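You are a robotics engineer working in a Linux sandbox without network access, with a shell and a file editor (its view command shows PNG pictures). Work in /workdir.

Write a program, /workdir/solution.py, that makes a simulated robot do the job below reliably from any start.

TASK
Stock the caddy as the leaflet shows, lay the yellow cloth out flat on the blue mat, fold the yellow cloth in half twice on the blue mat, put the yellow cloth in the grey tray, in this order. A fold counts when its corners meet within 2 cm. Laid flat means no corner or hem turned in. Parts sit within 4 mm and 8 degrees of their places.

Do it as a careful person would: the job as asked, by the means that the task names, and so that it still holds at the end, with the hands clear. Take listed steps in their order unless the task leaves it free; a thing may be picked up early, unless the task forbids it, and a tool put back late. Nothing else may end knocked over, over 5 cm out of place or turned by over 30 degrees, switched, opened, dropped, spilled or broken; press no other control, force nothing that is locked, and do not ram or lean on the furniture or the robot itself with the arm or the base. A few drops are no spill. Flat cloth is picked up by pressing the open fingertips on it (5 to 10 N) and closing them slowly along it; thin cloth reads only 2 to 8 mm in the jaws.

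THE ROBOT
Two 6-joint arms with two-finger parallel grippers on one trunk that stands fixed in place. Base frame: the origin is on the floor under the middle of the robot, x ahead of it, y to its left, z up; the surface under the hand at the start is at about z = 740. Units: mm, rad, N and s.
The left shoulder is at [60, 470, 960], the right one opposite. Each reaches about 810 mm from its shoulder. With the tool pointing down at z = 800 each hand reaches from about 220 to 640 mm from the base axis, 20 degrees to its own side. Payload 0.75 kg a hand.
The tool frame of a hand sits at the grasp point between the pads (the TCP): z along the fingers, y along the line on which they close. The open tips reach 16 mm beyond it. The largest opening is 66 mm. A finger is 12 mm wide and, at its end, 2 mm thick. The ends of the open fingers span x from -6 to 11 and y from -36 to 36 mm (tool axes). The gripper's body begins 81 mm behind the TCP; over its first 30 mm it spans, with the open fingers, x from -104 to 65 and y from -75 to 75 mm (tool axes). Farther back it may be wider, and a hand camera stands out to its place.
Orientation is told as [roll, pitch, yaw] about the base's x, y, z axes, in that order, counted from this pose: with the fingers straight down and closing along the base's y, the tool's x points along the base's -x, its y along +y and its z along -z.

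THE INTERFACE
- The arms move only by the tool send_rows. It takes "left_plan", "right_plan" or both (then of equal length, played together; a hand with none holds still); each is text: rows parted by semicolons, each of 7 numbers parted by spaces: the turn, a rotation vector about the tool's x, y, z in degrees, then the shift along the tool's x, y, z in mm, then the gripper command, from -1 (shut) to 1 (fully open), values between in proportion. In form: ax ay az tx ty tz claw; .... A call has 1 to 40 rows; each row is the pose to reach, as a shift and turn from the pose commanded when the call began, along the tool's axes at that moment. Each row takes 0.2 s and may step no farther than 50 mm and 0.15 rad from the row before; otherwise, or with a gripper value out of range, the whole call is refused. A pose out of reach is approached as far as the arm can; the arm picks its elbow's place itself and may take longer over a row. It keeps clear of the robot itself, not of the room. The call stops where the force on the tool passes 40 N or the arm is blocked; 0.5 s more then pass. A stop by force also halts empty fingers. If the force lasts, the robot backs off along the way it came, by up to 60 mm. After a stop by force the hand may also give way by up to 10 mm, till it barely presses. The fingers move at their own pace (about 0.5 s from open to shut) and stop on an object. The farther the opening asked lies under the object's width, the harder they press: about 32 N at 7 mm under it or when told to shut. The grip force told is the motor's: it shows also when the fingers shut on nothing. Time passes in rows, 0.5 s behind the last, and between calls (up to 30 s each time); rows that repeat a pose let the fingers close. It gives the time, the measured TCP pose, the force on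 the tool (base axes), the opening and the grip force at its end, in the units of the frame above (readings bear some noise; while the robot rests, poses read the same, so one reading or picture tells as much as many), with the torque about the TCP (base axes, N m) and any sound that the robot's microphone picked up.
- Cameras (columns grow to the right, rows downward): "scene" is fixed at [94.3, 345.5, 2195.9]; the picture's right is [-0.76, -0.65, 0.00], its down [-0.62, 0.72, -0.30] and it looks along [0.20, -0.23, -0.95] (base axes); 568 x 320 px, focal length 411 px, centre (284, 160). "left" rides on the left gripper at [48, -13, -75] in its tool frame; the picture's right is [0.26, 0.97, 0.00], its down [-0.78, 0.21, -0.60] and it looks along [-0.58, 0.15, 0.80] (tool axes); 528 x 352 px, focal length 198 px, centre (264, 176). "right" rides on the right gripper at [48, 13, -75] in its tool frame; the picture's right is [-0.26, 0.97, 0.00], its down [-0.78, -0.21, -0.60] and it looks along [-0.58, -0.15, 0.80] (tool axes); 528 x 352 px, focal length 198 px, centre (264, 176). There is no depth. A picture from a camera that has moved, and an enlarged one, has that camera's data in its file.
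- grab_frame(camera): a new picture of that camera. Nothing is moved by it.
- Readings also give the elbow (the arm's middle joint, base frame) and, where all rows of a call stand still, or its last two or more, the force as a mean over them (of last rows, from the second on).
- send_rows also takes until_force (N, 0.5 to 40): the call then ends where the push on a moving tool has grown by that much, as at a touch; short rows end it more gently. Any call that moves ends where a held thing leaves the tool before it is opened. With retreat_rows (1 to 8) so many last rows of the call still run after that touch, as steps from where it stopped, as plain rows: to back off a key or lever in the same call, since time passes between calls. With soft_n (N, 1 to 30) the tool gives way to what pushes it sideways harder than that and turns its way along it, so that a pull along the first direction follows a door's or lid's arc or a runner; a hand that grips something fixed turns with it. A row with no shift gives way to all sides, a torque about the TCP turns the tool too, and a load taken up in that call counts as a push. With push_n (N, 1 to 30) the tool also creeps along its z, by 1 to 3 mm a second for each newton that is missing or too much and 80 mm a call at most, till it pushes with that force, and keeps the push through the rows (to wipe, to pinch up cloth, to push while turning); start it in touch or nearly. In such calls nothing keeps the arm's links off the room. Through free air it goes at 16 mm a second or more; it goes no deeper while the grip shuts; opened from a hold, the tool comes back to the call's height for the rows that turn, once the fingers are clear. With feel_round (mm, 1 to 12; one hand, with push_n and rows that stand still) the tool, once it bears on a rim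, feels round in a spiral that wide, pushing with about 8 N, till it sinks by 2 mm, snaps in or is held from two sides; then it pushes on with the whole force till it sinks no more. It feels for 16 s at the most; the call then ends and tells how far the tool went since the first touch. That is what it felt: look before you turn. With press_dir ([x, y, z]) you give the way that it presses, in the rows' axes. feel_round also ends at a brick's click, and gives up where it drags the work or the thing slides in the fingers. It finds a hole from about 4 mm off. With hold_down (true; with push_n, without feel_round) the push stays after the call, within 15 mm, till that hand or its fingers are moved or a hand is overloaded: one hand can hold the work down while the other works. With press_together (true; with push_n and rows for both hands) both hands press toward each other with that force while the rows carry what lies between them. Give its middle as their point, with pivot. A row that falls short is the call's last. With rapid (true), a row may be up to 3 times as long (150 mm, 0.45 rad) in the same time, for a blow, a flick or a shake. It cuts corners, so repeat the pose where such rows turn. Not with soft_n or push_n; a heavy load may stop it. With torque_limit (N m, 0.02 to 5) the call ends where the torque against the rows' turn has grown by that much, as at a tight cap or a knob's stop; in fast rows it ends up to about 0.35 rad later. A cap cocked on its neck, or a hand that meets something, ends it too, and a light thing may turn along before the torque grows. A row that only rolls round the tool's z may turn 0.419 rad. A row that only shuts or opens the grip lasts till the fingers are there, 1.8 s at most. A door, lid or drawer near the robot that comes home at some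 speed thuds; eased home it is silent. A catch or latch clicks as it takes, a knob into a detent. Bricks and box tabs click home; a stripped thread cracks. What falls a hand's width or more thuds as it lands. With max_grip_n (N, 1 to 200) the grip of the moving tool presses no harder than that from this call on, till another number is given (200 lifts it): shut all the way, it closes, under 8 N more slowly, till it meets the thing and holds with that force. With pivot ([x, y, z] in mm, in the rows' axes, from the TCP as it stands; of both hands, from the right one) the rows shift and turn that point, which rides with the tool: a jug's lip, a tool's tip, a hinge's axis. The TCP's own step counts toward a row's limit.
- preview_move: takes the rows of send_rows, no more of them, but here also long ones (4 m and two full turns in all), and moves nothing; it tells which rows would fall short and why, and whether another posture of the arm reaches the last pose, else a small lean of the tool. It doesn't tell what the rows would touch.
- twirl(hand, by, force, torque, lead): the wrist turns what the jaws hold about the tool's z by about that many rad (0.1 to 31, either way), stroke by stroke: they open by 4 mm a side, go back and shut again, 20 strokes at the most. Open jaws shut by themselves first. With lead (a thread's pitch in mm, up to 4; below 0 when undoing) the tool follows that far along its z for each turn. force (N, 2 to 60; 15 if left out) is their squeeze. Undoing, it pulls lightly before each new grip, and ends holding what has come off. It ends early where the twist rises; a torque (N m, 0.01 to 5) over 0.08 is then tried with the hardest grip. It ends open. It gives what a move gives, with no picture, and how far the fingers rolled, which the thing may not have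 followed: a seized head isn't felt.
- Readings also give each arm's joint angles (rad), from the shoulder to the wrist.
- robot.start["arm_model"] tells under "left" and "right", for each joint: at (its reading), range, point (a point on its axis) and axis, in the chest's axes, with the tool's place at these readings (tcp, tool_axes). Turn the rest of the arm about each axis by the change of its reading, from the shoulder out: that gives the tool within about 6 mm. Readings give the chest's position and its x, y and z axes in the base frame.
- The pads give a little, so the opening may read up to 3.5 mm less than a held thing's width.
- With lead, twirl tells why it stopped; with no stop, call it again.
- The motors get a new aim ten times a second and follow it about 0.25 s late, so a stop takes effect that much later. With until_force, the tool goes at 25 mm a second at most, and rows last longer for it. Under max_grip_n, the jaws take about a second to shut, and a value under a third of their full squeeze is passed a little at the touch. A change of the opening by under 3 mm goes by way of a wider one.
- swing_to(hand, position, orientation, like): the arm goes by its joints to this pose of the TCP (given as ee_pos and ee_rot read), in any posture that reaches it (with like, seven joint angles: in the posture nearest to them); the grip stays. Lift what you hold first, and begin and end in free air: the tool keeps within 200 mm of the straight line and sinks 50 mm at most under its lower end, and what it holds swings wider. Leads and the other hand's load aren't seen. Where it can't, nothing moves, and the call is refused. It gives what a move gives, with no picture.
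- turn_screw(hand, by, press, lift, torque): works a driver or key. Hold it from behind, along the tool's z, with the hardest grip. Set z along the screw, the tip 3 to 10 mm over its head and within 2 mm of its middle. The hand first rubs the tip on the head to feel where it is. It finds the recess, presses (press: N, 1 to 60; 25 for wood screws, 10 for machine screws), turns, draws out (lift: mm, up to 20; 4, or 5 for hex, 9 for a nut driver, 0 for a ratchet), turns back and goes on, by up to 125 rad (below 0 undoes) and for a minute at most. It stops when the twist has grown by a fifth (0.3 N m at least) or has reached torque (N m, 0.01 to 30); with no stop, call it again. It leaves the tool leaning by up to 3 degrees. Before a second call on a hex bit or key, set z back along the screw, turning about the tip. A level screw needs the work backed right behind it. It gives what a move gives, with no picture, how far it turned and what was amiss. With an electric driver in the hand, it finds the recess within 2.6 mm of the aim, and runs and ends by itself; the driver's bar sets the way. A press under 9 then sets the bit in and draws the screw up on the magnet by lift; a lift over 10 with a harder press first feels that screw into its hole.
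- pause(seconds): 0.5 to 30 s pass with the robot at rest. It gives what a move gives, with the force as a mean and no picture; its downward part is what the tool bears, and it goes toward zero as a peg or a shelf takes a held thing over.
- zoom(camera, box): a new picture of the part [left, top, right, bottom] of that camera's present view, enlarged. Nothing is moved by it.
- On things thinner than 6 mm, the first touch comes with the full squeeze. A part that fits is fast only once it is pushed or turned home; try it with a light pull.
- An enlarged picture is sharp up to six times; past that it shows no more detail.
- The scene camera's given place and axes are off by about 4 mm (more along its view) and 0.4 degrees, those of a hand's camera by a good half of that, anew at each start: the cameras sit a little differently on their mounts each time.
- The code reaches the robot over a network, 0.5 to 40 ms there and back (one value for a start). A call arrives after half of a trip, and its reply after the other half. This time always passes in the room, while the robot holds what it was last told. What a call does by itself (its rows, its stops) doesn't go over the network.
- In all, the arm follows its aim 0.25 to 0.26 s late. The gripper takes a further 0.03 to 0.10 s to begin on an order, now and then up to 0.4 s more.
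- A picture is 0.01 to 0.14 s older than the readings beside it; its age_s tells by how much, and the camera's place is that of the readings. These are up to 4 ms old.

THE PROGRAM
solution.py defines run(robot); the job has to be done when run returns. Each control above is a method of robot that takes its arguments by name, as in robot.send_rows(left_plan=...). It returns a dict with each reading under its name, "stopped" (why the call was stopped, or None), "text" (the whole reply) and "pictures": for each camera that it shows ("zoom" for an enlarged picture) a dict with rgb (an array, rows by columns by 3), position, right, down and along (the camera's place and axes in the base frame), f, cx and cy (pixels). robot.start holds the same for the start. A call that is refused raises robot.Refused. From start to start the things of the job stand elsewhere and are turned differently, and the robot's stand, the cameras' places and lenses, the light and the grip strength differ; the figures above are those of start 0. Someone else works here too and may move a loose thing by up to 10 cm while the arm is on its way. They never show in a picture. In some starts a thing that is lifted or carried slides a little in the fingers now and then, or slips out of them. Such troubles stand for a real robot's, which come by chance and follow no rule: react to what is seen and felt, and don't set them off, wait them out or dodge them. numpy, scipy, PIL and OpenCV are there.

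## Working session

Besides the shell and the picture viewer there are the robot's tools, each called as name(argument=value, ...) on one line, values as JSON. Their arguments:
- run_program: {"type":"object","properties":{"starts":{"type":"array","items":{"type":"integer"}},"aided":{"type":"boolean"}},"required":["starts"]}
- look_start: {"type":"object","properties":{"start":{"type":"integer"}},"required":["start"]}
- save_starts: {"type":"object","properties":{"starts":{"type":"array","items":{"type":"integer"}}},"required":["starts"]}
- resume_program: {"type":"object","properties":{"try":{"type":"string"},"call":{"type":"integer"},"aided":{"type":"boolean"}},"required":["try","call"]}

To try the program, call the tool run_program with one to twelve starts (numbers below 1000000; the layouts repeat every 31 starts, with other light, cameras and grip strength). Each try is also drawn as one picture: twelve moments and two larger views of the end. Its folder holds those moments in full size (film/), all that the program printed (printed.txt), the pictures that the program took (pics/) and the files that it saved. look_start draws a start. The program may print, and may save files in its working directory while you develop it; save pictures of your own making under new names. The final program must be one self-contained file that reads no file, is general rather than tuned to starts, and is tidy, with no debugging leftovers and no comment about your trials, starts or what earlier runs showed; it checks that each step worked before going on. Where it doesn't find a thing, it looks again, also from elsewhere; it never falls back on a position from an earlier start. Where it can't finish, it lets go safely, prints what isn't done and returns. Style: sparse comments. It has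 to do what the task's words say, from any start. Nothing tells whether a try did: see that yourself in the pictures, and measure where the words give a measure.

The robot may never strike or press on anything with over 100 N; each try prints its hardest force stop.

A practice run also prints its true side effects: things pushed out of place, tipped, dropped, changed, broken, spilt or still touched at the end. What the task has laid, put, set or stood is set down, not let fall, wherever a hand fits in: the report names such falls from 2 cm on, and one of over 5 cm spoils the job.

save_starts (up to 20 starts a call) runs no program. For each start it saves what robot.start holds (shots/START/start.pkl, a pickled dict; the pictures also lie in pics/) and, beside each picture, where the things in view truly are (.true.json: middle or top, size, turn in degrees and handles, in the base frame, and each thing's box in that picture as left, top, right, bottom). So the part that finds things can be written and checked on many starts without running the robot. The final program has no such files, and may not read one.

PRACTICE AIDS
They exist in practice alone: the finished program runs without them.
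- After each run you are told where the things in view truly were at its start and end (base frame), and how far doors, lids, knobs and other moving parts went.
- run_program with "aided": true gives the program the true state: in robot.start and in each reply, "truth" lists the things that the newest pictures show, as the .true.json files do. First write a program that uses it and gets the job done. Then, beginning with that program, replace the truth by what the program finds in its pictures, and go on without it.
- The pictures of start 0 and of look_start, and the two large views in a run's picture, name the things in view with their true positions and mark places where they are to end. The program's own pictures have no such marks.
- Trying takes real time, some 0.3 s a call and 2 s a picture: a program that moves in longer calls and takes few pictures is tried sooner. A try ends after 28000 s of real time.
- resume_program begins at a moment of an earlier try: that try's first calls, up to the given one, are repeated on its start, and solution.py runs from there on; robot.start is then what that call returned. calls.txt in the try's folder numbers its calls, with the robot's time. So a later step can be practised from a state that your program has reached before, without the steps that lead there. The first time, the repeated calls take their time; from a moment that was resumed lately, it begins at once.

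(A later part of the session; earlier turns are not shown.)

View /workdir/v/a.png

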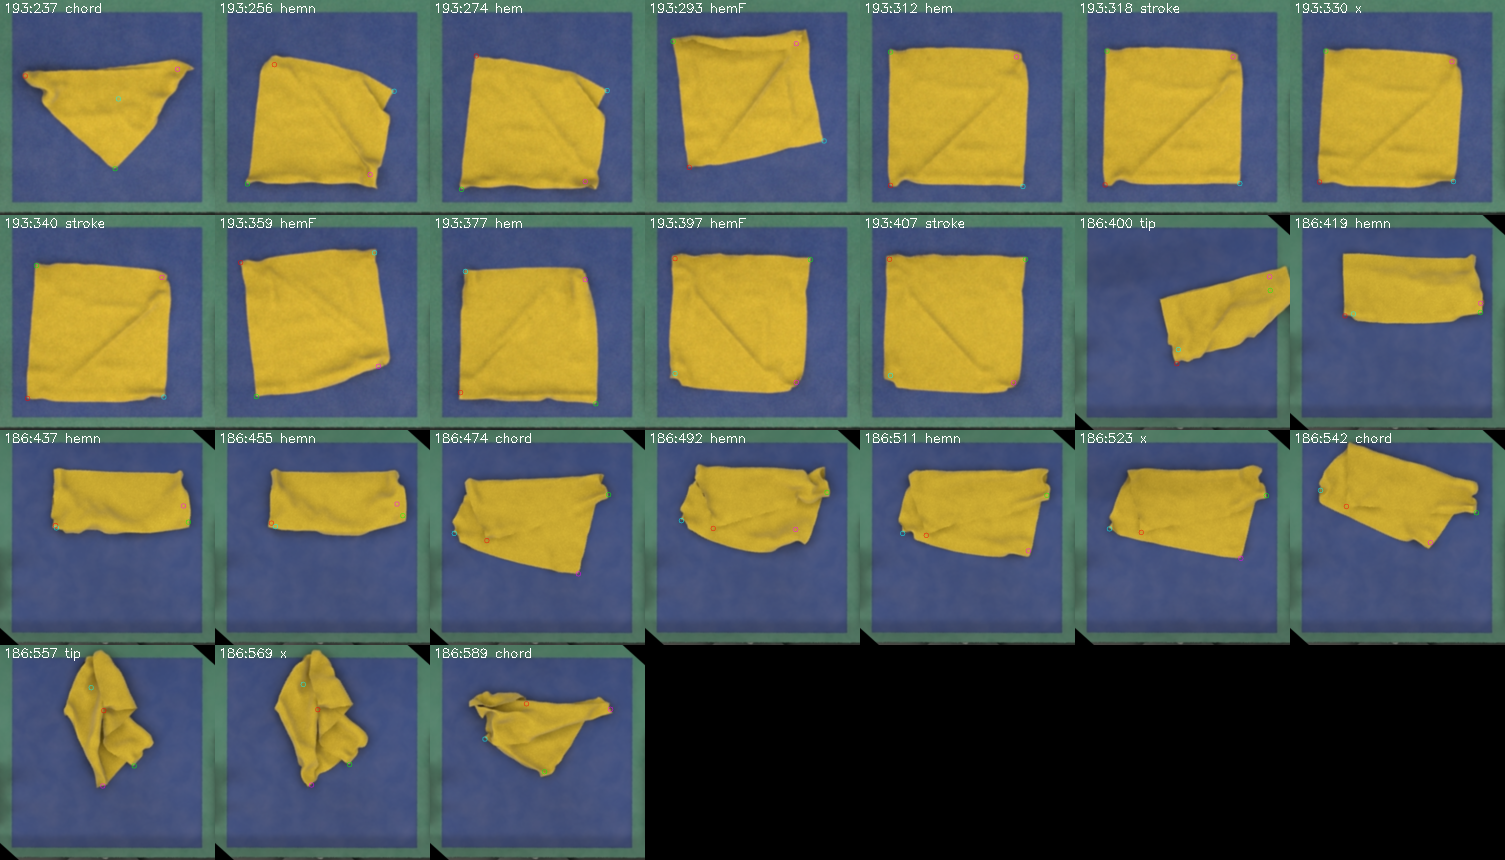

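```bash
cd /workdir && cat src/main.py && cat src/fold.py
```

```text
PAR.update(rounds=16, lag1=4, lag2=2, close=0, pins1=(22,), pins2=(55, 22), tmax=1300)  # DEV
@logged  # DEV
def run(robot):
    job = Job(robot)
    try:
        job.stock_caddy()
        job.stow_cloth()
        print('Done.')
    except (Failed, robot.Refused) as trouble:
        print('Stopped: %s. Not done: %s.' % (trouble, ', '.join(STEPS[job.done:])))
    job.finish()


# ---------------------------------------------------------------- folding

HALF = 141.


class Flap:
    """The held half of a fold and the corners it is to land on, the left one first.

    The right hand goes `wing` inside its corner; without one the hands go midway."""

    def __init__(self, arms, corners, wing):
        self.arms, self.corners, self.wing = arms, corners, wing
        self.span = norm(np.subtract(*(tips(arm.goal)[:2] for arm in arms)))

    @property
    def way(self):
        """From the crease to the corners."""
        return perp(unit(self.corners[1] - self.corners[0]))

    def paths(self, track):
        """The fingertips' points for a track of (distance from the corners, height)."""
        wing = self.wing or (norm(self.corners[0] - self.corners[1]) - self.span) / 2
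        return {arm: [at(self.corners[1] + inside * perp(self.way) - back * self.way, MAT_TOP + z) for back, z, _ in track]
                for arm, inside in zip(self.arms, (wing + self.span, wing))}


def edge_offset(view, corner, along, outward):
    """How far outward of its supposed place the cloth's edge runs beside a corner; None where it is hidden."""
    steps = np.arange(-45, 55)
    xy = corner + np.arange(14, 50, 2)[:, None, None] * along + steps[:, None] * outward
    classes = view.read(view.classes, view.project(np.dstack([xy, np.full(xy.shape[:2], MAT_TOP + 3)])))
    ends = [(line, np.flatnonzero(line == YELLOW).max(initial=0)) for line in classes]
    found = [steps[end] + 1 for line, end in ends if end and (line[end:end + 8] & GROUND > 0).sum() > 2]
    return np.median(found) if len(found) > 5 else None


def disc(radius):
    return cv2.getStructuringElement(cv2.MORPH_ELLIPSE, (2 * radius + 1,) * 2)


def dark_lines(image):
    grid, responses = np.stack(np.mgrid[-16:17, -16:17], -1), []
    for angle in np.arange(24) * np.pi / 24:
        across, along = grid @ toward(angle) / 1.3, grid @ perp(toward(angle)) / 7
        kernel = (across ** 2 - 1) * np.exp(-(across ** 2 + along ** 2) / 2)
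        responses.append(cv2.filter2D(image, -1, kernel - kernel.mean()))
    return np.max(responses, 0)


def patches(mask, least):
    count, labels, stats, _ = cv2.connectedComponentsWithStats(np.uint8(mask))
    return [labels == k for k in range(1, count) if stats[k, cv2.CC_STAT_AREA] > least]


def stagger(view, corner, outward):
    """How far apart a close view shows the corners of the outline and that of the top layer, which its hems' shadows bound."""
    steps = np.arange(-88, 24, .5)
    grid = np.stack(np.meshgrid(steps, steps), -1)
    xy = corner + turned(grid, heading(outward) - np.pi / 4)
    uv = view.project(np.dstack([xy, np.full(xy.shape[:2], MAT_TOP + 5)]))
    cloth = cv2.morphologyEx(np.uint8(view.read(view.classes, uv) == YELLOW), cv2.MORPH_CLOSE, disc(4)) > 0
    lines = dark_lines(np.log(view.read(view.rgb, uv)[..., :2].sum(-1) + 20))
    for whole in patches(cloth, 6000):
        plain = whole & (lines < 3.6 * np.percentile(lines[whole], 30))
        layers = [grid[patch] for patch in patches(cv2.erode(np.uint8(plain), disc(9)), 500)]
        if layers:
            top, rim = min(layers, key=lambda layer: layer.sum(1).min()), grid[whole]
            points = np.vstack([top[top.sum(1).argmax()] + 6, rim[(rim @ [[1, 1, .45], [.45, 1, 1]]).argmax(0)]])
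            PAR['dbg'] = plain, points  # DEV
            return norm(points[:, None] - points).max()
    return np.inf


class Folder(Spreader):

    def sight_corners(self, flap, within):
        """Each hand looks where its corner of the lying half has got to; a hidden one has moved like the other."""
        way, shifts = flap.way, np.full((2, 2), np.nan)
        axes = np.array([way, perp(way)])
        for arm, corner, shift, side in zip(self.arms, flap.corners, shifts, (perp(way), -perp(way))):
            view, seen = self.world.look(arm.side), corner.copy()
            for k, along, outward in 2 * ((0, -side, way), (1, -way, side)):
                offset = edge_offset(view, seen, along, outward)
                if offset is not None:
                    seen += offset * outward
                    shift[k] = (seen - corner) @ axes[k]
        note('corner', flap.corners.round(), shifts.round())
        flap.corners += np.clip(np.nan_to_num(np.where(np.isnan(shifts), shifts[::-1], shifts)), -within, within) @ axes

    def has_both_layers(self, arm, way):
        """A lower layer that is not caught shows in the jaws' gap or stays lying behind the fingertips."""
        xy, classes = plan_view(self.world.look(arm.side), tips(arm.tool)[:2], 60)
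        back, inboard = np.moveaxis((xy - tips(arm.tool)[:2]) @ np.c_[-way, perp(way)], -1, 0)
        behind = classes[(abs(back - 28) < 5) & (abs(inboard - 12) < 24)]
        note('layers', arm.gap, (behind == YELLOW).sum(), (behind > 0).sum(), len(behind))
        return 1.75 < arm.gap < 5.6 and (behind == YELLOW).sum() <= .25 * (behind > 0).sum()

    def turn_over(self, flap, lag):
        """Raise the held half, which draws the other one near, and lay it over.

        Cloth that is lowered while it is carried on as far stays where it lands, and ends `lag` beyond that slope's foot."""
        back = np.mean(flap.corners - [tips(arm.tool)[:2] for arm in self.arms], 0) @ flap.way
        for within, track in ((0, [(.6 * back + 67, 65, 0), (167, 128, 0)]), (45, [(HALF, 118, 0), (85 + lag, 85, .3)]),
                              (25, [(50 + lag, 50, .8)]), (12, [(25 + lag, 25, 1)])):
            if within:
                self.body.correct(*self.arms, share=.6)
                self.sight_corners(flap, within)
            wanted = {arm: [tilted(arm.goal, flap.way, share * TILT) for _, _, share in track] for arm in self.arms}
            if not self.lead(flap.paths(track), wanted=wanted, firm=6, speed=90):
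                return False
            state(self.world, self.arms, 'mid')  # DEV
        return True

    def fold(self, shape, doubled, extra):
        """Turn the near half over onto the far one. Of a doubled cloth the right hand takes the hems."""
        way = unit([1, -1, -1, 1] @ shape.quad)
        grips = shape.hem_grips(*shape.ends[1:3], extra)
        if doubled:
            grips = [shape.edge_grip(shape.ends[1] + 11, way, 31 + extra, 2.2, .15, 3),
                     shape.edge_grip(shape.ends[2] - 26 - extra // 2, way, 31 + extra, 2.2, .15, 2)]
        plan = self.plan_pinch(grips)
        if not (plan and self.pinch(plan, 12 + 2 * extra)):
            return
        state(self.world, plan, 'up'); note('gaps', [a.gap for a in plan])  # DEV
        corners = np.array([shape.corner(0), shape.corner(3)])
        drag = np.clip(corners[:, 0].min() - HALF - max(self.world.mat.xy[0] - 178, 270), 0, 150)
        flap = Flap(self.arms, corners - drag * way, doubled and 26 + extra / 2)
        if doubled and not self.has_both_layers(self.body.right, way):
            note('PUT BACK')
            self.settle(plan, -way)
        elif self.turn_over(flap, PAR['lag2' if doubled else 'lag1'] + .8 * extra):
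            self.unhook(plan, flap.way, 6.5 if doubled else 3.5, PAR['pins2' if doubled else 'pins1'])
        self.put_down(plan)

    def turn_strip(self, shape):
        """Turn the once-folded cloth till its hems face right."""
        middle, angle = self.site(polygon(DIAGONALS * [HALF, HALF / 2]), SLIGHT_TURNS,
                                  [[(30, 110 * s), (-200, 110 * s)] for s in (1, -1)])
        return self.bring(self.slide(shape, angle - shape.angle - np.pi / 2, middle), middle, angle)

    def halve(self, shape, doubled):
        """Fold once, trying again as long as the cloth stays as it was."""
        for extra in (0, 0, 5, 9):
            self.fold(shape, doubled, extra)
            before, shape = shape, self.see()
            if abs(shape.area / before.area - 1) > .06 or abs(shape.sides - before.sides).max() > 25:
                break
        return shape

    def into_tray(self, shape, crease):
        """Take the folded cloth by its last crease and draw it, crease first, over the rim. Where the crease then faces."""
        arm, tray = self.body.right, self.world.tray
        outward, way = (max((toward(angle + k * np.pi / 2) for k in range(4)), key=lambda d: d @ aim)
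                        for angle, aim in ((shape.angle, crease), (tray.yaw, tray.xy - self.world.mat.xy)))
        i = (unit(shape.points - shape.middle) @ outward).argmax()
        grip, turn = shape.edge_grip(i, -outward, 32, 2.2, .15, spare=14), wrap(heading(way) - heading(outward))
        spins = [(wrap(attitude(T)[0] - arm.bearing(grip.xy)), T) for T, _ in self.pinch_options(arm, grip)]
        options = [T for spin, T in spins if abs(spin + turn + arm.bearing(grip.xy) - arm.bearing(tray.xy)) < 2.3]
        if not options or not self.pinch({arm: (grip, options[0])}, 16):
            return crease
        state(self.world, [arm], 'up')  # DEV
        reach, yaw = tips(arm.goal)[:2] - shape.middle, attitude(arm.goal)[0]
        gate = tray.xy - np.clip((tray.xy - shape.middle) @ way, 0, 215) * way
        ahead, left = turned(reach, turn), norm(tray.xy - gate)
        if self.lead({arm: [at(shape.middle + t * (gate - shape.middle) + turned(reach, t * turn), MAT_TOP + 18 + 16 * t ** 3)
                            for t in np.arange(1, 9) / 8]}, turn, speed=90):
            state(self.world, [arm], 'gate')  # DEV
            self.lead({arm: [at(tray.xy + ahead - back * way, MAT_TOP + z)
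                             for back, z in ((.8 * left, 50), (.55 * left, 85), (60, 85), (-3, 20))]}, speed=70)
        state(self.world, [arm], 'laid')  # DEV
        crease = turned(outward, attitude(arm.goal)[0] - yaw)
        self.release([arm])
        return crease

    def corner_gap(self, shape, k):
        """How far apart the layers' corners lie. A layer that hides another one makes the folded cloth broader."""
        arm, outward = self.body.right, unit(turned(DIAGONALS[k], shape.angle))
        spot = shape.quad[k] - 24 * outward
        spin = np.clip(wrap(heading(-outward) - arm.bearing(spot)), -2.2, 2.2)
        self.travel(arm, arm.tips_at(at(spot, MAT_TOP + 105), arm.bearing(spot) + spin), opening=OPEN)
        view = self.world.zoom(arm.side, at(spot - 28 * outward, MAT_TOP) + ring(8) * 72)
        keep(close=PAR['tag'], spot=spot, corner=shape.quad[k], cam=view.pose(), out=outward, C=corners(self.world), points=shape.points, gain=self.world.gains['right'])
        note('gap', stagger(view, shape.quad[k], outward), np.array(shape.breadths(k)))
        return max(stagger(view, shape.quad[k], outward), *(2 * wrap(b - 3, HALF) for b in shape.breadths(k)))

    def fold_twice(self, shape, limit):
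        """The shape that comes of it, and whether its corners meet."""
        shape = self.halve(shape, False)
        rep(self.world, shape, 'fold1'); PAR['tag'] = 'fold1'  # DEV
        self.held = list(shape.quad[1:3])
        if abs(shape.sides - [HALF, SIDE] * 2).max() > 35:
            return shape, False
        shape = self.turn_strip(shape)
        rep(self.world, shape, 'turned')  # DEV
        self.held = list(shape.quad[:2])
        if abs(shape.sides - [SIDE, HALF] * 2).max() > 35 or any(self.corner_gap(shape, k) > limit + 5 for k in (3, 2)):
            return shape, False
        shape = self.halve(shape, True)
        rep(self.world, shape, 'fold2'); PAR['tag'] = 'fold2'  # DEV
        self.held = list(shape.quad[:3])
        return shape, abs(shape.sides - HALF).max() < 25 and self.corner_gap(shape, 3) < limit

    def sight_tray(self):
        arm, tray = self.body.right, self.world.tray
        self.travel(arm, arm.pointing(at(tray.xy - [70, 0], HIGH - 40)))
        self.world.loosen(tray.slot, [3, 3, 0, 0, 0, .02])
        if not self.world.fit(self.world.look(arm.side), tray, .4):
            self.seek(tray)

    def put_away(self, shape, limit):
        """The shape that comes of it, and whether it lies in the tray with its corners still together."""
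        tray, crease = self.world.tray, np.array([-1., 0.])
        for _ in range(5):
            self.sight_tray()
            crease = self.into_tray(shape, crease)
            shape = self.see(tray.xy + [0, 100])
            rep(self.world, shape, 'tray'); PAR['tag'] = 'tray'; note('in', tray.beyond(shape.points).max(), shape.middle - tray.xy)  # DEV
            k = (unit(shape.quad - shape.middle) @ (perp(crease) - crease)).argmax()
            self.held = list(np.delete(shape.quad, k, 0))
            if abs(shape.sides - HALF).max() > 30:
                break
            if tray.beyond(shape.points).max() < -3:
                return shape, self.corner_gap(shape, k) < limit
        return shape, False


# ---------------------------------------------------------------- the job

STEPS = ('stocking the caddy', 'laying the cloth flat', 'folding it twice', 'putting it in the tray')
GAP_LIMITS = 17, 18, 18, 19, 19, 20, 20, 20


class Job:
    def __init__(self, robot):
        self.body = Body(robot)
        self.world = World(self.body)
        self.worker = Stocker(self.body, self.world)
        self.done = 0

    def stock_caddy(self):
        self.worker.survey()
        for part in self.world.parts:
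            note('==', part.name, self.body.reply['time_s'])
            self.worker.stock(part)
        self.done = 1

    def stow_cloth(self):
        self.worker.park(self.body.left)
        self.worker.calibrate(self.body.right)
        self.worker.seek(self.world.tray)
        dump(self.world)  # DEV
        folder = self.worker = Folder(self.body, self.world)
        shape = folder.see(self.world.mat.xy + [100, -200], 380)
        for limit in GAP_LIMITS:
            note('===== flatten', self.body.reply['time_s'])
            self.done = 1
            shape = folder.flatten(shape)
            rep(self.world, shape, 'flat')  # DEV
            self.done = 2
            shape, folded = folder.fold_twice(shape, limit)
            if folded:
                self.done = 3
                shape, stowed = folder.put_away(shape, limit + 3)
                if stowed:
                    return
        raise Failed('the corners of the cloth do not meet')

    def finish(self):
        """Set down whatever is still held, and draw the hands clear."""
        for step in (self.worker.empty_hands, *(functools.partial(self.worker.park, arm) for arm in self.body.arms.values())):
            with contextlib.suppress(Failed, self.body.robot.Refused):
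                step()
```

```bash
cd /workdir && cat src/cloth.py | head -c 29000
```

```text
# ---------------------------------------------------------------- the cloth

SIDE = 280.
WING = 22
PRESS = 13.
TILT = .65
SLIGHT_TURNS = [(angle, 60 * abs(angle)) for angle in np.arange(-.3, .31, .1)]
DIAGONALS = np.array([[1., 1.], [-1., 1.], [-1., -1.], [1., -1.]])


def turned(points, angle):
    return np.asarray(points, float) @ rot(0, 0, angle)[:2, :2].T


def polygon(corners):
    return np.linspace(corners, np.roll(corners, 1, 0), 6, endpoint=False).reshape(-1, 2)


def line_through(points):
    """A point on the line that fits them, and its direction."""
    return cv2.fitLine(np.float32(points), cv2.DIST_L1, 0, .01, .01).reshape(2, 2).astype(float)[::-1]


def plan_view(view, middle, half):
    """The bench points of a millimetre grid and their colour classes, 0 where they are hidden."""
    steps, world = np.arange(-half, half), view.world
    xy = np.stack(np.meshgrid(steps, steps), -1) + np.round(middle)
    classes = view.read(view.classes, view.project(np.dstack([xy, np.full(xy.shape[:2], MAT_TOP + 3)])))
    for thing in [world.caddy] + world.parts:
        shade = shadow(view.pose()[:3, 3], apply(thing.pose, thing.hull(3)))
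        cv2.fillConvexPoly(classes, cv2.convexHull(np.int32(shade - xy[0, 0])), 0)
    return xy, classes


def shadow(eye, X):
    return eye[:2] + (X - eye)[:, :2] * (eye[2] - TABLE) / np.maximum(eye[2] - X[:, 2:], 5)


class Shape:
    """The cloth's outline on the bench, anticlockwise, a point each millimetre."""

    def __init__(self, views, middle, half):
        classes = 0
        for view in views:
            xy, shown = plan_view(view, middle, half)
            classes = np.where((classes == 0) | (shown & GROUND > 0), shown, classes)
        self.rgb = views[0].read(views[0].rgb, views[0].project(np.dstack([xy, 0 * shown + MAT_TOP + 3])))  # DEV
        mask = np.uint8((classes == YELLOW) & (xy[..., 0] > PLINTH[0] - 46))
        mask = cv2.morphologyEx(mask, cv2.MORPH_CLOSE, np.ones((3, 3), np.uint8))
        contours = cv2.findContours(mask, cv2.RETR_EXTERNAL, cv2.CHAIN_APPROX_NONE)[0]
        contour = max(contours, key=cv2.contourArea, default=None)
        self.origin, self.area = xy[0, 0], 0 if contour is None else cv2.contourArea(contour)
        self.found = self.area > 5000
        if not self.found:
            return
        self.mask = cv2.fillPoly(0 * mask, [contour], 1)
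        u, v = contour[::-1, 0].T
        unseen = cv2.dilate(np.pad(np.uint8(classes == 0)[1:-1, 1:-1], 1, constant_values=1), np.ones((7, 7), np.uint8))
        self.hidden = xy[v, u][unseen[v, u] > 0]
        points = np.mean([np.roll(np.c_[u, v], k, 0) for k in range(-2, 3)], 0) + self.origin
        run = np.r_[0, np.cumsum(norm(np.diff(points, axis=0)))]
        self.points = np.array([np.interp(np.arange(run[-1]), run, c) for c in points.T]).T
        middle, _, angle = cv2.minAreaRect(np.float32(self.points))
        self.middle, self.angle = np.array(middle), wrap(np.radians(angle), np.pi / 2)
        self.ends = (self.points @ turned(DIAGONALS, self.angle).T).argmax(0)
        self.quad = self.points[self.ends]
        self.sides = norm(np.roll(self.quad, -1, 0) - self.quad)

    def point(self, i):
        return self.points[np.asarray(i) % len(self.points)]

    def facing(self, outward):
        """The outline's points in plain view that lie on the side that faces this way."""
        points = self.points[self.inward(np.arange(len(self.points)), 8) @ outward < -.9]
        if len(self.hidden) and len(points):
            points = points[cKDTree(self.hidden).query(points)[0] > 5]
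        return points[points @ outward > (self.points @ outward).max() - 45]

    def corner(self, k):
        """Where the two sides at a corner would meet."""
        i, along = self.ends[k], np.arange(30, 115)
        (p, u), (q, v) = line_through(self.point(i - along)), line_through(self.point(i + along))
        return p + u * ((q - p) @ perp(v)) / (u @ perp(v)) if abs(u @ v) < .6 else self.middle

    def recess(self, k):
        return norm(self.points - self.corner(k)).min()

    def breadths(self, k):
        """Along and across, beside a corner."""
        local = turned(self.points - self.middle, -self.angle) * DIAGONALS[k]
        return [np.ptp(local[abs(local[:, j].max() - 30 - local[:, j]) < 4, 1 - j]) for j in (0, 1)]

    def covers(self, xy):
        u, v = np.moveaxis(np.clip(np.int32(xy - self.origin), 0, len(self.mask) - 1), -1, 0)
        return self.mask[v, u] > 0

    def inward(self, i, span=22):
        return turned(unit(self.point(i + span) - self.point(i - span)), np.pi / 2)

    def angles(self, span):
        """The inner angle at each point in degrees, between the points that far before and after it."""
        after, before = (np.roll(self.points, k, 0) - self.points for k in (-span, span))
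        return np.degrees(heading(before.T) - heading(after.T)) % 360

    def vertices(self):
        angles = (self.angles(12) + self.angles(25) + self.angles(45)) / 3
        least = np.min([np.roll(angles, k) for k in range(-15, 16)], 0)
        return np.flatnonzero((angles == least) & (angles < 150))

    def corner_grip(self, i, extra=0.):
        """A narrow pinch takes the top layer alone. Squeezed on the bias, cloth shears instead of rising."""
        angle, inward = self.angles(35)[i], self.inward(i)
        xy = self.point(i) + (np.interp(angle, [45, 80, 105, 130], [17, 17, 17, 15]) + extra) * inward
        opening = min(OPEN, np.interp(angle, [125, 145], [30, 56]) + 2 * extra)
        if 70 < angle < 135:
            return Grip(self, xy, [turned(inward, a) for a in (-.8, .8)], opening)
        return Grip(self, xy, [inward], opening, 1.2)

    def edge_grip(self, i, inward, deep, thickness, slack=.3, erect=1., spare=9.):
        """One finger stands on the bench before the edge; the other, raised by the cloth, gathers it from `deep` within."""
        return Grip(self, self.point(i) + (deep - spare) / 2 * inward, [perp(inward)], deep + spare, slack, thickness * inward, erect)

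    def hem_grips(self, i, j, extra=0.):
        inward = perp(unit(self.point(j - WING) - self.point(i + WING)))
        return [self.edge_grip(k, inward, 29 + extra, 1.6) for k in (i + WING + int(extra), j - WING - int(extra))]

    def rucks(self):
        """About how many millimetres a hem is turned in or rucked up."""
        corners = np.array([self.corner(k) for k in range(4)])
        return max((SIDE - 4 - norm(corners - np.roll(corners, 1, 0)).min()) / 2, 1.5 * (SIDE - 3 - self.area ** .5))

    def flaw(self):
        return max(self.rucks(), *map(self.recess, range(4)))

    def hem_likeness(self, i, j):
        """How much the outline from i on to j looks like one whole hem between two corners."""
        chord = self.point(j) - self.point(i)
        between = self.point(np.arange(i, j if j > i else j + len(self.points))) - self.point(i)
        bulge = (between @ -perp(unit(chord))).max()
        short = SIDE - 8 - norm(chord)
        angles = self.angles(25)[[i, j]]
        corners = .3 + .7 * np.exp(-((angles - 90) / np.where(angles > 90, 22, 45)) ** 2)
        return np.exp(-(short / (45 if short > 0 else 18)) ** 2 - (bulge / 30) ** 2) * corners.prod()


class Grip:
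    """Where and how wide the fingertips take the cloth; they close across one of `ways`, give or take `slack`."""

    def __init__(self, shape, xy, ways, opening, slack=.45, step=np.zeros(2), erect=1.):
        self.shape, self.xy, self.ways, self.opening = shape, xy, ways, opening
        self.slack, self.step, self.erect = slack, step, erect

    @property
    def slide(self):
        """How the hand moves as it shuts. On several layers the inner finger stays put, lest it draw the top one."""
        return at(unit(self.step) * self.opening / 2, 0) if norm(self.step) > 2 else -2 * UP


def attitude(T, turn=0.):
    """The tool's yaw and its lean as a level rotation vector, after a further turn about the upright."""
    lean = unit(np.cross(-UP, T[:3, 2])) * np.arccos(np.clip(-T[2, 2], -1, 1))
    return np.array([heading(rot(-lean) @ T[:3, 1]) - np.pi / 2 + turn, *turned(lean[:2], turn)])


def posed(fingertips, angles):
    return drawn_back(pose(fingertips, rot(*angles[1:], 0) @ rot(0, 0, angles[0]) @ DOWN), TIP)


def tilted(T, way, tilt):
    """The attitude of T, rolled about the level line across `way` till the fingers trail by `tilt` behind a hand going that way."""
    now = np.arctan(-T[2, 1] / (T[:2, 1] @ way))
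    return attitude(pose(R=rot(at((tilt - now) * perp(way), 0))) @ T)


def above(plan, height):
    return {arm: [shifted(T, height * UP)] for arm, (_, T) in plan.items()}


class Handler(Worker):
    """Pinches, carries and lays cloth."""

    def __init__(self, body, world):
        super().__init__(body, world)
        self.arms = [body.left, body.right]

    def out_of_sight(self, arm, area):
        """A pose in which the arm hides little of these bench points from the scene camera."""
        eye = np.array(self.body.robot.start['pictures']['scene']['position'])

        def cost(T):
            hidden = cKDTree(shadow(eye, np.vstack(arm.shape(T, OPEN)))).query(area)[0] < 45
            return hidden.sum() + norm(T[:3, 3] - arm.goal[:3, 3]) / 200

        places = [arm.shoulder[:2] + distance * toward(np.sign(arm.shoulder[1]) * turn)
                  for turn in np.arange(0, 1.3, .3) for distance in (270, 400, 520)]
        return min((arm.pointing(at(xy, HIGH - 40)) for xy in places if -760 < xy[1] < 850), key=cost)

    def see(self, middle=None, half=290):
        """The cloth's shape, from the scene camera and, where that does not show it from above, from the hands."""
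        world, middle = self.world, self.world.mat.xy if middle is None else middle
        area = middle + np.mgrid[-1:1:11j, -1:1:11j].reshape(2, -1).T * (half - 90)
        self.travel_all({arm: self.out_of_sight(arm, area) for arm in self.arms})
        for wider in (0, 110, 330):
            views = [world.zoom('scene', at(middle, TABLE) + ring(12) * (half + wider))]
            shape = Shape(views, middle, half + wider)
            if shape.found and norm(shape.points - middle).max() < half + wider - 6:
                break
        if unit(views[0].pose()[:3, 3] - at(middle, TABLE))[2] < .6:
            views = []
        for arm in self.arms[::-1]:
            if not (views and shape.found) or len(shape.hidden) > 3:
                out = ((shape.hidden.mean(0) if views else shape.middle) if shape.found else middle) - arm.shoulder[:2]
                p = at(arm.shoulder[:2] + unit(out) * np.clip(norm(out) - 20, 260, 490), HIGH + 20)
                back = arm.goal
                self.travel(arm, arm.pointing(p, lean=-.2), opening=OPEN)
                views.append(world.look(arm.side))
                shape = Shape(views, middle, half + wider)
                self.travel(arm, back)
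        show(self, shape)  # DEV
        if not shape.found:
            raise Failed('the yellow cloth was not found')
        return shape

    @staticmethod
    def apart(poses, gap):
        a, b = (arm.guarded(T, gap) for arm, T in poses.items())
        return a.query(b.data, distance_upper_bound=60)[0].min()

    def touching(self, grip, yaw, lean):
        z = self.world.ground(grip.xy) + max(10 * np.sin(lean), -6 * np.sin(lean)) + norm(grip.step) / 2
        tilt = rot(at(-perp(grip.step) / grip.opening, 0))
        return drawn_back(pose(at(grip.xy, z), tilt) @ leaning((0, 0, 0), yaw, lean), TIP)

    def pinch_options(self, arm, grip):
        """Poses with both fingertips on the bench that close across the grip, cheapest first."""
        options, bearing = [], arm.bearing(grip.xy)
        offs, leans = np.arange(-grip.slack, grip.slack + .01, .15), np.arange(-.8, .81, .1)
        for way, side, off, lean in itertools.product(grip.ways, (0, np.pi), offs, leans):
            spin = wrap(heading(way) + side + off - bearing)
            T = self.touching(grip, bearing + spin, lean)
            room = arm.reaches(T) and arm.joints(T)[4] > .4 and self.room(arm, T, grip.opening)
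            in_tray = self.world.tray.beyond(grip.xy + np.outer(np.linspace(-.5, .5, 9), grip.opening * T[:2, 1])) < 0
            if room > 5 and in_tray.all() == in_tray.any():
                options.append((T, 4 * abs(off) + 14 * off ** 2 + abs(spin) + (spin / 2) ** 6 + max(22 - room, 0) / 4
                                + grip.erect * (3 * abs(lean) + 10 * lean ** 2)))
        return sorted(options, key=lambda o: o[1])

    def plan_pinch(self, grips):
        """The cheapest way to take the grips, as {arm: (grip, pose)}, with the hands clear of each other."""
        if len(grips) == 1:
            choices = [(cost, {arm: (grips[0], T)}) for arm in self.arms for T, cost in self.pinch_options(arm, grips[0])[:1]]
            return min(choices, key=lambda c: c[0], default=(0, None))[1]
        best, plan = np.inf, None
        for pair in (grips, grips[::-1]):
            chord = unit(pair[0].xy - pair[1].xy)
            options = [self.pinch_options(arm, grip) for arm, grip in zip(self.arms, pair)] if chord[1] > -.3 else [[]]
            if not all(options):
                continue
            left, right = ([arm.guarded(T, grip.opening) for T, _ in own] for arm, grip, own in zip(self.arms, pair, options))
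            costs = np.add.outer(*([cost for _, cost in own] for own in options))
            for i, j in zip(*np.unravel_index(costs.argsort(None)[:6000], costs.shape)):
                if costs[i, j] < best and not left[i].count_neighbors(right[j], 30):
                    best, plan = costs[i, j], {arm: (grip, own[k][0]) for arm, grip, own, k in zip(self.arms, pair, options, (i, j))}
        if plan: note('plan', best, [(a.side, g.xy.round().tolist(), int(np.degrees(wrap(heading(T[:, 1]) - heading(perp(g.ways[0])), np.pi))), int(np.degrees(np.arccos(-T[2, 2] * .99999))), int(g.opening)) for a, (g, T) in plan.items()])  # DEV
        return plan

    def unmoved(self, arm, grip, tolerance):
        """Whether the hand's camera shows the cloth where the scene camera did."""
        xy, classes = plan_view(self.world.look(arm.side), grip.xy, 70)
        wrong = np.uint8(np.where(grip.shape.covers(xy), classes & GROUND > 0, classes == YELLOW))
        note('unmoved', cv2.distanceTransform(wrong, cv2.DIST_L2, 3).max())
        return cv2.distanceTransform(np.pad(wrong, 1), cv2.DIST_L2, 3).max() < tolerance

    def nip(self, plan):
        """Press the open fingertips on the cloth and close them slowly."""
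        body, opening = self.body, max(grip.opening for grip, _ in plan.values())
        body.follow(above(plan, 28), speed=80, opening=opening)
        body.correct(*plan)
        body.follow(above(plan, 2), speed=60)
        body.press({arm: [(arm.goal, force, opening) for force in (PRESS / 2, PRESS, PRESS)] for arm in plan})
        shares = [*np.linspace(0, 1, min(10, int(opening / 3.7)))[1:], 1]
        forces = {arm: PRESS - np.clip(.7 * (arm.force[2] - 19), 0, 8) for arm in plan}
        if not body.press({arm: [(shifted(arm.goal, t * grip.slide), forces[arm], (1 - t) * opening) for t in shares]
                           for arm, (grip, _) in plan.items()}):
            note('STOPPED', body.reply['stopped'])
            body.jaws(plan, 0, 3, sink=1.)
        for arm in plan:
            arm.goal = shifted(arm.goal, (arm.tool[2, 3] - arm.goal[2, 3]) * UP)
        note('nipped', [arm.gap for arm in plan], [(tips(arm.tool) - tips(plan[arm][1])).round().tolist() for arm in plan], [a.force.round().tolist() for a in plan])

    def pinch(self, plan, tolerance):
        """Take the cloth at the planned grips and lift it a little. True if every hand caught it."""
        self.travel_all({arm: way[0] for arm, way in above(plan, 55).items()}, opening=OPEN)
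        if not all(self.unmoved(arm, grip, tolerance) for arm, (grip, _) in plan.items()):
            return False
        self.nip(plan)
        down = {arm: [shifted(arm.goal, 4 * UP)] for arm in plan}
        if self.holding(plan):
            self.body.follow({arm: [shifted(arm.goal, 20 * UP)] for arm in plan}, speed=80)
            if self.holding(plan):
                return True
        note('MISSED', [arm.gap for arm in plan])
        self.body.follow(down, speed=80)
        self.release(plan)
        return False

    @staticmethod
    def holding(arms):
        return all(arm.grips and arm.gap < 20 for arm in arms)

    def release(self, arms):
        self.body.jaws(arms, 56, 2, sink=-4.)
        self.body.follow({arm: [arm.within_reach(shifted(arm.goal, 45 * UP))] for arm in arms}, speed=90)

    def stroke(self, shape, corner, outward, deep):
        """Pin the cloth with one fingertip, that deep within a corner, while the other brushes out over it."""
        reach = min(deep + 8, OPEN)
        plan = self.plan_pinch([Grip(shape, corner + (reach / 2 - deep) * outward, [perp(outward)], reach, .3, .06 * reach * outward)])
        for arm, (_, T) in (plan or {}).items():
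            slide = T[:3, 1] * np.sign(T[:2, 1] @ outward) * (reach / 2 - 2)
            self.travel_all({arm: shifted(T, 35 * UP - slide)}, opening=4)
            self.body.correct(arm)
            self.body.move(arm, shifted(T, 2 * UP - slide), speed=60)
            self.body.press({arm: [(shifted(arm.goal, 1.2 * t * slide), 7, 4 + t * (reach - 4))
                                   for t in np.clip(np.arange(-3, 10) / 8, 0, 1)]})
            note('stroked', tips(arm.tool) - tips(arm.goal), arm.force, arm.gap)
            self.body.move(arm, arm.within_reach(shifted(T, 40 * UP)), speed=90)

    def trace(self, arms, way, rows):
        """Lead the fingertips through rows of (ahead along `way`, apart, height, tilt, downward force, opening)."""
        spots = {arm: tips(arm.goal)[:2] for arm in arms}
        middle = np.mean(list(spots.values()), 0)
        paths = {arm: [at(p + row[0] * way + row[1] * unit(p - middle), MAT_TOP + row[2]) for row in rows]
                 for arm, p in spots.items()}
        ways = self.steer(paths, {arm: [tilted(arm.goal, way, row[3]) for row in rows] for arm in arms}, 12)
        if not self.body.press({arm: [(T, *row[4:]) for T, row in zip(ways[arm], rows)] for arm in arms}):
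            self.release(arms)

    def settle(self, arms, way):
        """Let go of a hem that lies as it was picked up, and press flat what the jaws have raised."""
        rows = [(-1, 0, 18, 0, 0, 0), *((-2, 0, 11 + o / 14, 0, 0, o) for o in (0, 0, 28, 56, 56)), (-2, 0, 50, 0, 0, 56)]
        for ahead, apart in ((-4, 0), (11, 8)):
            rows += [(ahead, apart, z, 0, force, 4) for z, force in (
                (50, 0), (46, 0), (32, 0), (20, 0), (10, 0), (3, 4), (3, 7), (3, 7), (20, 0), (45, 0))]
        self.trace(arms, way, rows)

    def unhook(self, arms, way, thickness, pins=(22,)):
        """Let go of a hem that has been turned over. Then one fingertip pins the cloth while the other brushes it out."""
        rows = [(1, 0, thickness + 9, TILT, 0, o) for o in (0, 0, 8, 16, 24, 24)]
        rows += [(ahead, 0, thickness + z, TILT, 0, 24) for ahead, z in ((7, 13), (13, 16), (19, 24), (16, 42), (0, 46))]
        self.trace(arms, way, rows)
        state(self.world, arms, 'let go'); [closeup(self.world, a, 90) for a in arms if PAR['close']]  # DEV
        rows = []
        for pin in pins:
            rows += [(-pin, 0, thickness + z, -.05, 0, 4) for z in (44, 30, 16, 6)]
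            rows += [(32 * t - pin, 0, thickness - 1, -.05, 7, 4 + 60 * t) for t in np.clip(np.arange(-2, 11) / 9, 0, 1)]
            rows += [(32 - pin, 0, thickness + z, 0, 0, 64) for z in (15, 45)]
        self.trace(arms, way, rows)
        state(self.world, arms, 'dabbed'); [closeup(self.world, a, 90) for a in arms if PAR['close']]  # DEV

    def steer(self, paths, wanted, firm=0.):
        """Poses along the fingertips' paths, as near to the wanted attitudes as reach and room allow.

        `firm` tells how much it matters that the line on which the jaws close keeps its wanted slope."""
        def strain(arm, off):
            T = posed(paths[arm][k], wanted[arm][k] + off)
            q, others = arm.joints(T), {**poses, arm: T}
            roll = rolls[arm] + wrap(q[5] - rolls[arm])
            excess = [(norm(drawn_back(T, WRIST)[:3, 3] - arm.shoulder) - REACH + 8) / 2, 20 * (.42 - q[4]),
                      20 * (q[4] - 1.9), 20 * (abs(q[3]) - 1.85), 20 * (abs(roll) - 2.8), (22 - self.room(arm, T, 20)) / 3,
                      (MAT_TOP + 16 - np.vstack(arm.shape(T, 20, 0)[2:])[:, 2].min()) / 3,
                      (30 - self.apart(others, 20)) / 4 if len(paths) > 1 else 0, 20 * (arm.limits[1, 0] + .1 - q[1]),
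                      firm * abs(T[2, 1] - posed(UP, wanted[arm][k])[2, 1])]
            return np.square(np.maximum(excess, 0)).sum() + 4 * norm(off) ** 2 + 8 * norm(off - before[arm]) ** 2

        offs, ways = {}, {arm: [] for arm in paths}
        for arm in paths:
            offs[arm] = wrap(attitude(arm.goal) - wanted[arm][0])
        for k in range(len(next(iter(paths.values())))):
            before, rolls = dict(offs), {arm: arm.joints([arm.goal, *way][-1])[5] for arm, way in ways.items()}
            poses = {arm: posed(paths[arm][k], wanted[arm][k] + offs[arm]) for arm in paths}
            for step, arm in itertools.product((.24, .16, .1, .06, .03), paths):
                offs[arm] = min(offs[arm] + step * np.r_[np.zeros((1, 3)), np.eye(3), -np.eye(3)],
                                key=lambda off: strain(arm, off))
                poses[arm] = posed(paths[arm][k], wanted[arm][k] + offs[arm])
            for arm in paths:
                ways[arm].append(arm.within_reach(poses[arm]))
        note('steer room', [int(min(self.room(a, T, 20) for T in w)) for a, w in ways.items()], 'apart', min(self.apart(dict(zip(ways, Ts)), 20) for Ts in zip(*ways.values())) if len(ways) > 1 else '', 'short', [int(max(norm(tips(T) - p) for T, p in zip(w, paths[a]))) for a, w in ways.items()], 'end', [np.degrees(a).astype(int).tolist() for a in offs.values()])
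        return ways

    def lead(self, paths, turn=0., upright=True, wanted=None, firm=0., **options):
        """Lead the fingertips through these points, turning by `turn` in all. False if the cloth got away."""
        wanted = wanted or {arm: [attitude(arm.goal, turn * (k + 1) / len(path)) * [1, not upright, not upright]
                                  for k in range(len(path))] for arm, path in paths.items()}
        done = self.body.follow(self.steer(paths, wanted, firm), **options)
        return done and self.holding(paths)

    def hoist(self, goals, turn, upright=True):
        """Raise the cloth, and turn it as it goes, till the fingertips are at their goals."""
        now = {arm: tips(arm.goal) for arm in goals}
        begin, end = np.mean(list(now.values()), 0), np.mean(list(goals.values()), 0)
        shares = np.arange(1, 8) / 7
        return self.lead({arm: [begin + (end - begin) * [t ** 2, t ** 2, min(1, 1.25 * t)]
                                + rot(0, 0, turn * t ** 1.5) @ (p - begin) for t in shares]
                          for arm, p in now.items()}, turn, upright, speed=200, rest=3)

    def stretch(self, most):
        """Part the hands until the cloth between them is taut, and ease it again; how far apart they then are."""
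        left, right = (tips(arm.goal) for arm in self.arms)
        middle, along, span, lags = (left + right) / 2, unit(left - right), norm(left - right), []

        def part():
            self.lead({arm: [middle + s * along * span / 2] for arm, s in zip(self.arms, (1, -1))}, speed=60)
            return norm(np.subtract(*(tips(arm.tool) for arm in self.arms)))

        while span < most and self.holding(self.arms):
            span = min(span + 14, most)
            lags.append(span - part())
            if lags[-1] > min(*lags, 2) + 9:
                span -= lags[-1] + 6
                part()
                break
        note('stretch', span, np.array(lags))
        return span

    def shake(self, arms):
        self.body.play({arm: [(shifted(arm.aim, [-back, 0, 0]), arm.opening) for back in (80, 0, 90, 0, 70, 10, 35, 10, 0, 0, 0)]
                        for arm in arms}, rapid=True)

    def lay(self, ends, way, length, run):
        """Trail the hanging cloth along `way`, touching down over `run`, till the fingertips are just above their ends."""
        track = [(47 - run - length, length + 14), (47 - length, length - 28),
                 *((lead - share * length, share * length) for lead, share in ((21, .7), (23, .45), (24, .25))), (0, 24)]
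        paths = {arm: [at(end + s * way, MAT_TOP + z) for s, z in track] for arm, end in ends.items()}
        return (self.lead({arm: [(tips(arm.goal) + path[0]) / 2 + 10 * UP, path[0] + 15 * UP] for arm, path in paths.items()}, speed=160)
                and self.lead(paths, speed=130))

    def put_down(self, arms):
        """Bring whatever the hands still hold down to the mat, and let go."""
        high = [arm for arm in arms if tips(arm.goal)[2] > MAT_TOP + 36 and arm.opening < 3]
        holders = [arm for arm in high if arm.grips]
        if high: note('PUT DOWN', [(a.side, a.gap) for a in high])  # DEV
        for arm in high:
            if not arm.grips:
                self.release([arm])
                self.travel(arm, arm.pointing(at(arm.shoulder[:2] + [300, 0], HIGH)))
        if holders:
            middle = np.mean([tips(arm.goal) for arm in holders], 0)
            track = [at(self.world.mat.xy + [-60, -30], middle[2]), at(self.world.mat.xy + [70, -50], MAT_TOP + 25)]
            self.lead({arm: [p + tips(arm.goal) - middle for p in np.linspace(*track, 4)] for arm in holders})
        shut = [arm for arm in arms if arm.opening < 3]
        if shut:
            self.release(shut)

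    def empty_hands(self):
        self.put_down(self.arms)


class Spreader(Handler):
    def __init__(self, body, world):
        super().__init__(body, world)
        self.centre, self.angle = self.site(polygon(DIAGONALS * SIDE / 2), SLIGHT_TURNS,
                                            [[(130, 130 * s), (-190, 130 * s)] for s in (1, -1)])
        self.held = []

    def site(self, rim, angles, wrists, strict=1.):
        """The middle and turn for cloth with this rim: on the mat, clear of caddy and tray, these wrists in reach."""
        world, steps, choices = self.world, np.arange(-150, 151, 6), []
        middles = np.stack(np.meshgrid(steps, steps), -1).reshape(-1, 1, 2) + world.mat.xy
        for angle, cost in angles:
            xy = middles + turned(rim, angle)
            cost = (cost + 3 * strict * np.maximum(world.mat.beyond(xy).max(1) + 28, 0)
                    + np.maximum(90 - world.caddy.beyond(xy).min(1), 0) ** 2 / 60
                    + np.maximum(35 - world.tray.beyond(xy).min(1), 0) ** 2 / 20 + norm(middles[:, 0] - [400, -30]) / 30)
            for arm, places in zip(self.arms, wrists):
                xy = middles + turned(places, angle)
                cost += (np.maximum(norm(xy - arm.shoulder[:2]) - 550, 0) ** 2 / 400
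                         + np.maximum(PLINTH[0] + 64 - xy[..., 0], 0) ** 2 / 60
                         + np.maximum(70 - world.caddy.beyond(xy), 0) ** 2 / 100).sum(1)
            choices.append((cost.min(), middles[cost.argmin(), 0], angle))
        note('site', *min(choices, key=lambda c: c[0]))
        return min(choices, key=lambda c: c[0])[1:]

    def trail(self, plan):
        """Lift the cloth by one point, shake it and lay it out on the mat behind that point."""
        (arm,), length = plan, 1.33 * SIDE
        way = unit([.45, -1]) if arm is self.body.right else unit([1, .25])
        end = self.centre + way * (205 if arm is self.body.right else 185)
        while self.world.tray.beyond(end) < 55 and end[1] < self.centre[1]:
            end += [3, 5]
        turn = np.clip(wrap(heading(-way) - heading(sum(plan[arm][0].ways))), -1.5, 1.5)
        self.held = [end]
        if self.hoist({arm: at(self.centre + [20, -20], MAT_TOP + length + 30)}, turn):
            self.shake(plan)
            self.lay({arm: end}, way, length, 55)

    def spread(self, plan, most, inward, overturn):
        """Lift the cloth by two points, draw it taut, shake it and lay it on the mat.

        Held by a hem it trails on its inward side or, to bring tucks out from under it, on the other."""
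        chord, mat = np.subtract(*(grip.xy for grip, _ in plan.values())), self.world.mat
        if inward is None:
            end, angle = self.site(polygon([(0, 200), (-230, 0), (0, -200)]), SLIGHT_TURNS, [[(0, 185)], [(0, -185)]], .1)
            way = toward(angle)
        else:
            angle = self.angle
            way = toward(angle) * np.sign(perp(chord) @ inward) * (-1 if overturn else 1)
            end = self.centre + way * (SIDE / 2 - 28)
        along = perp(toward(angle))
        if self.hoist(dict.fromkeys(plan, at([self.ce
```

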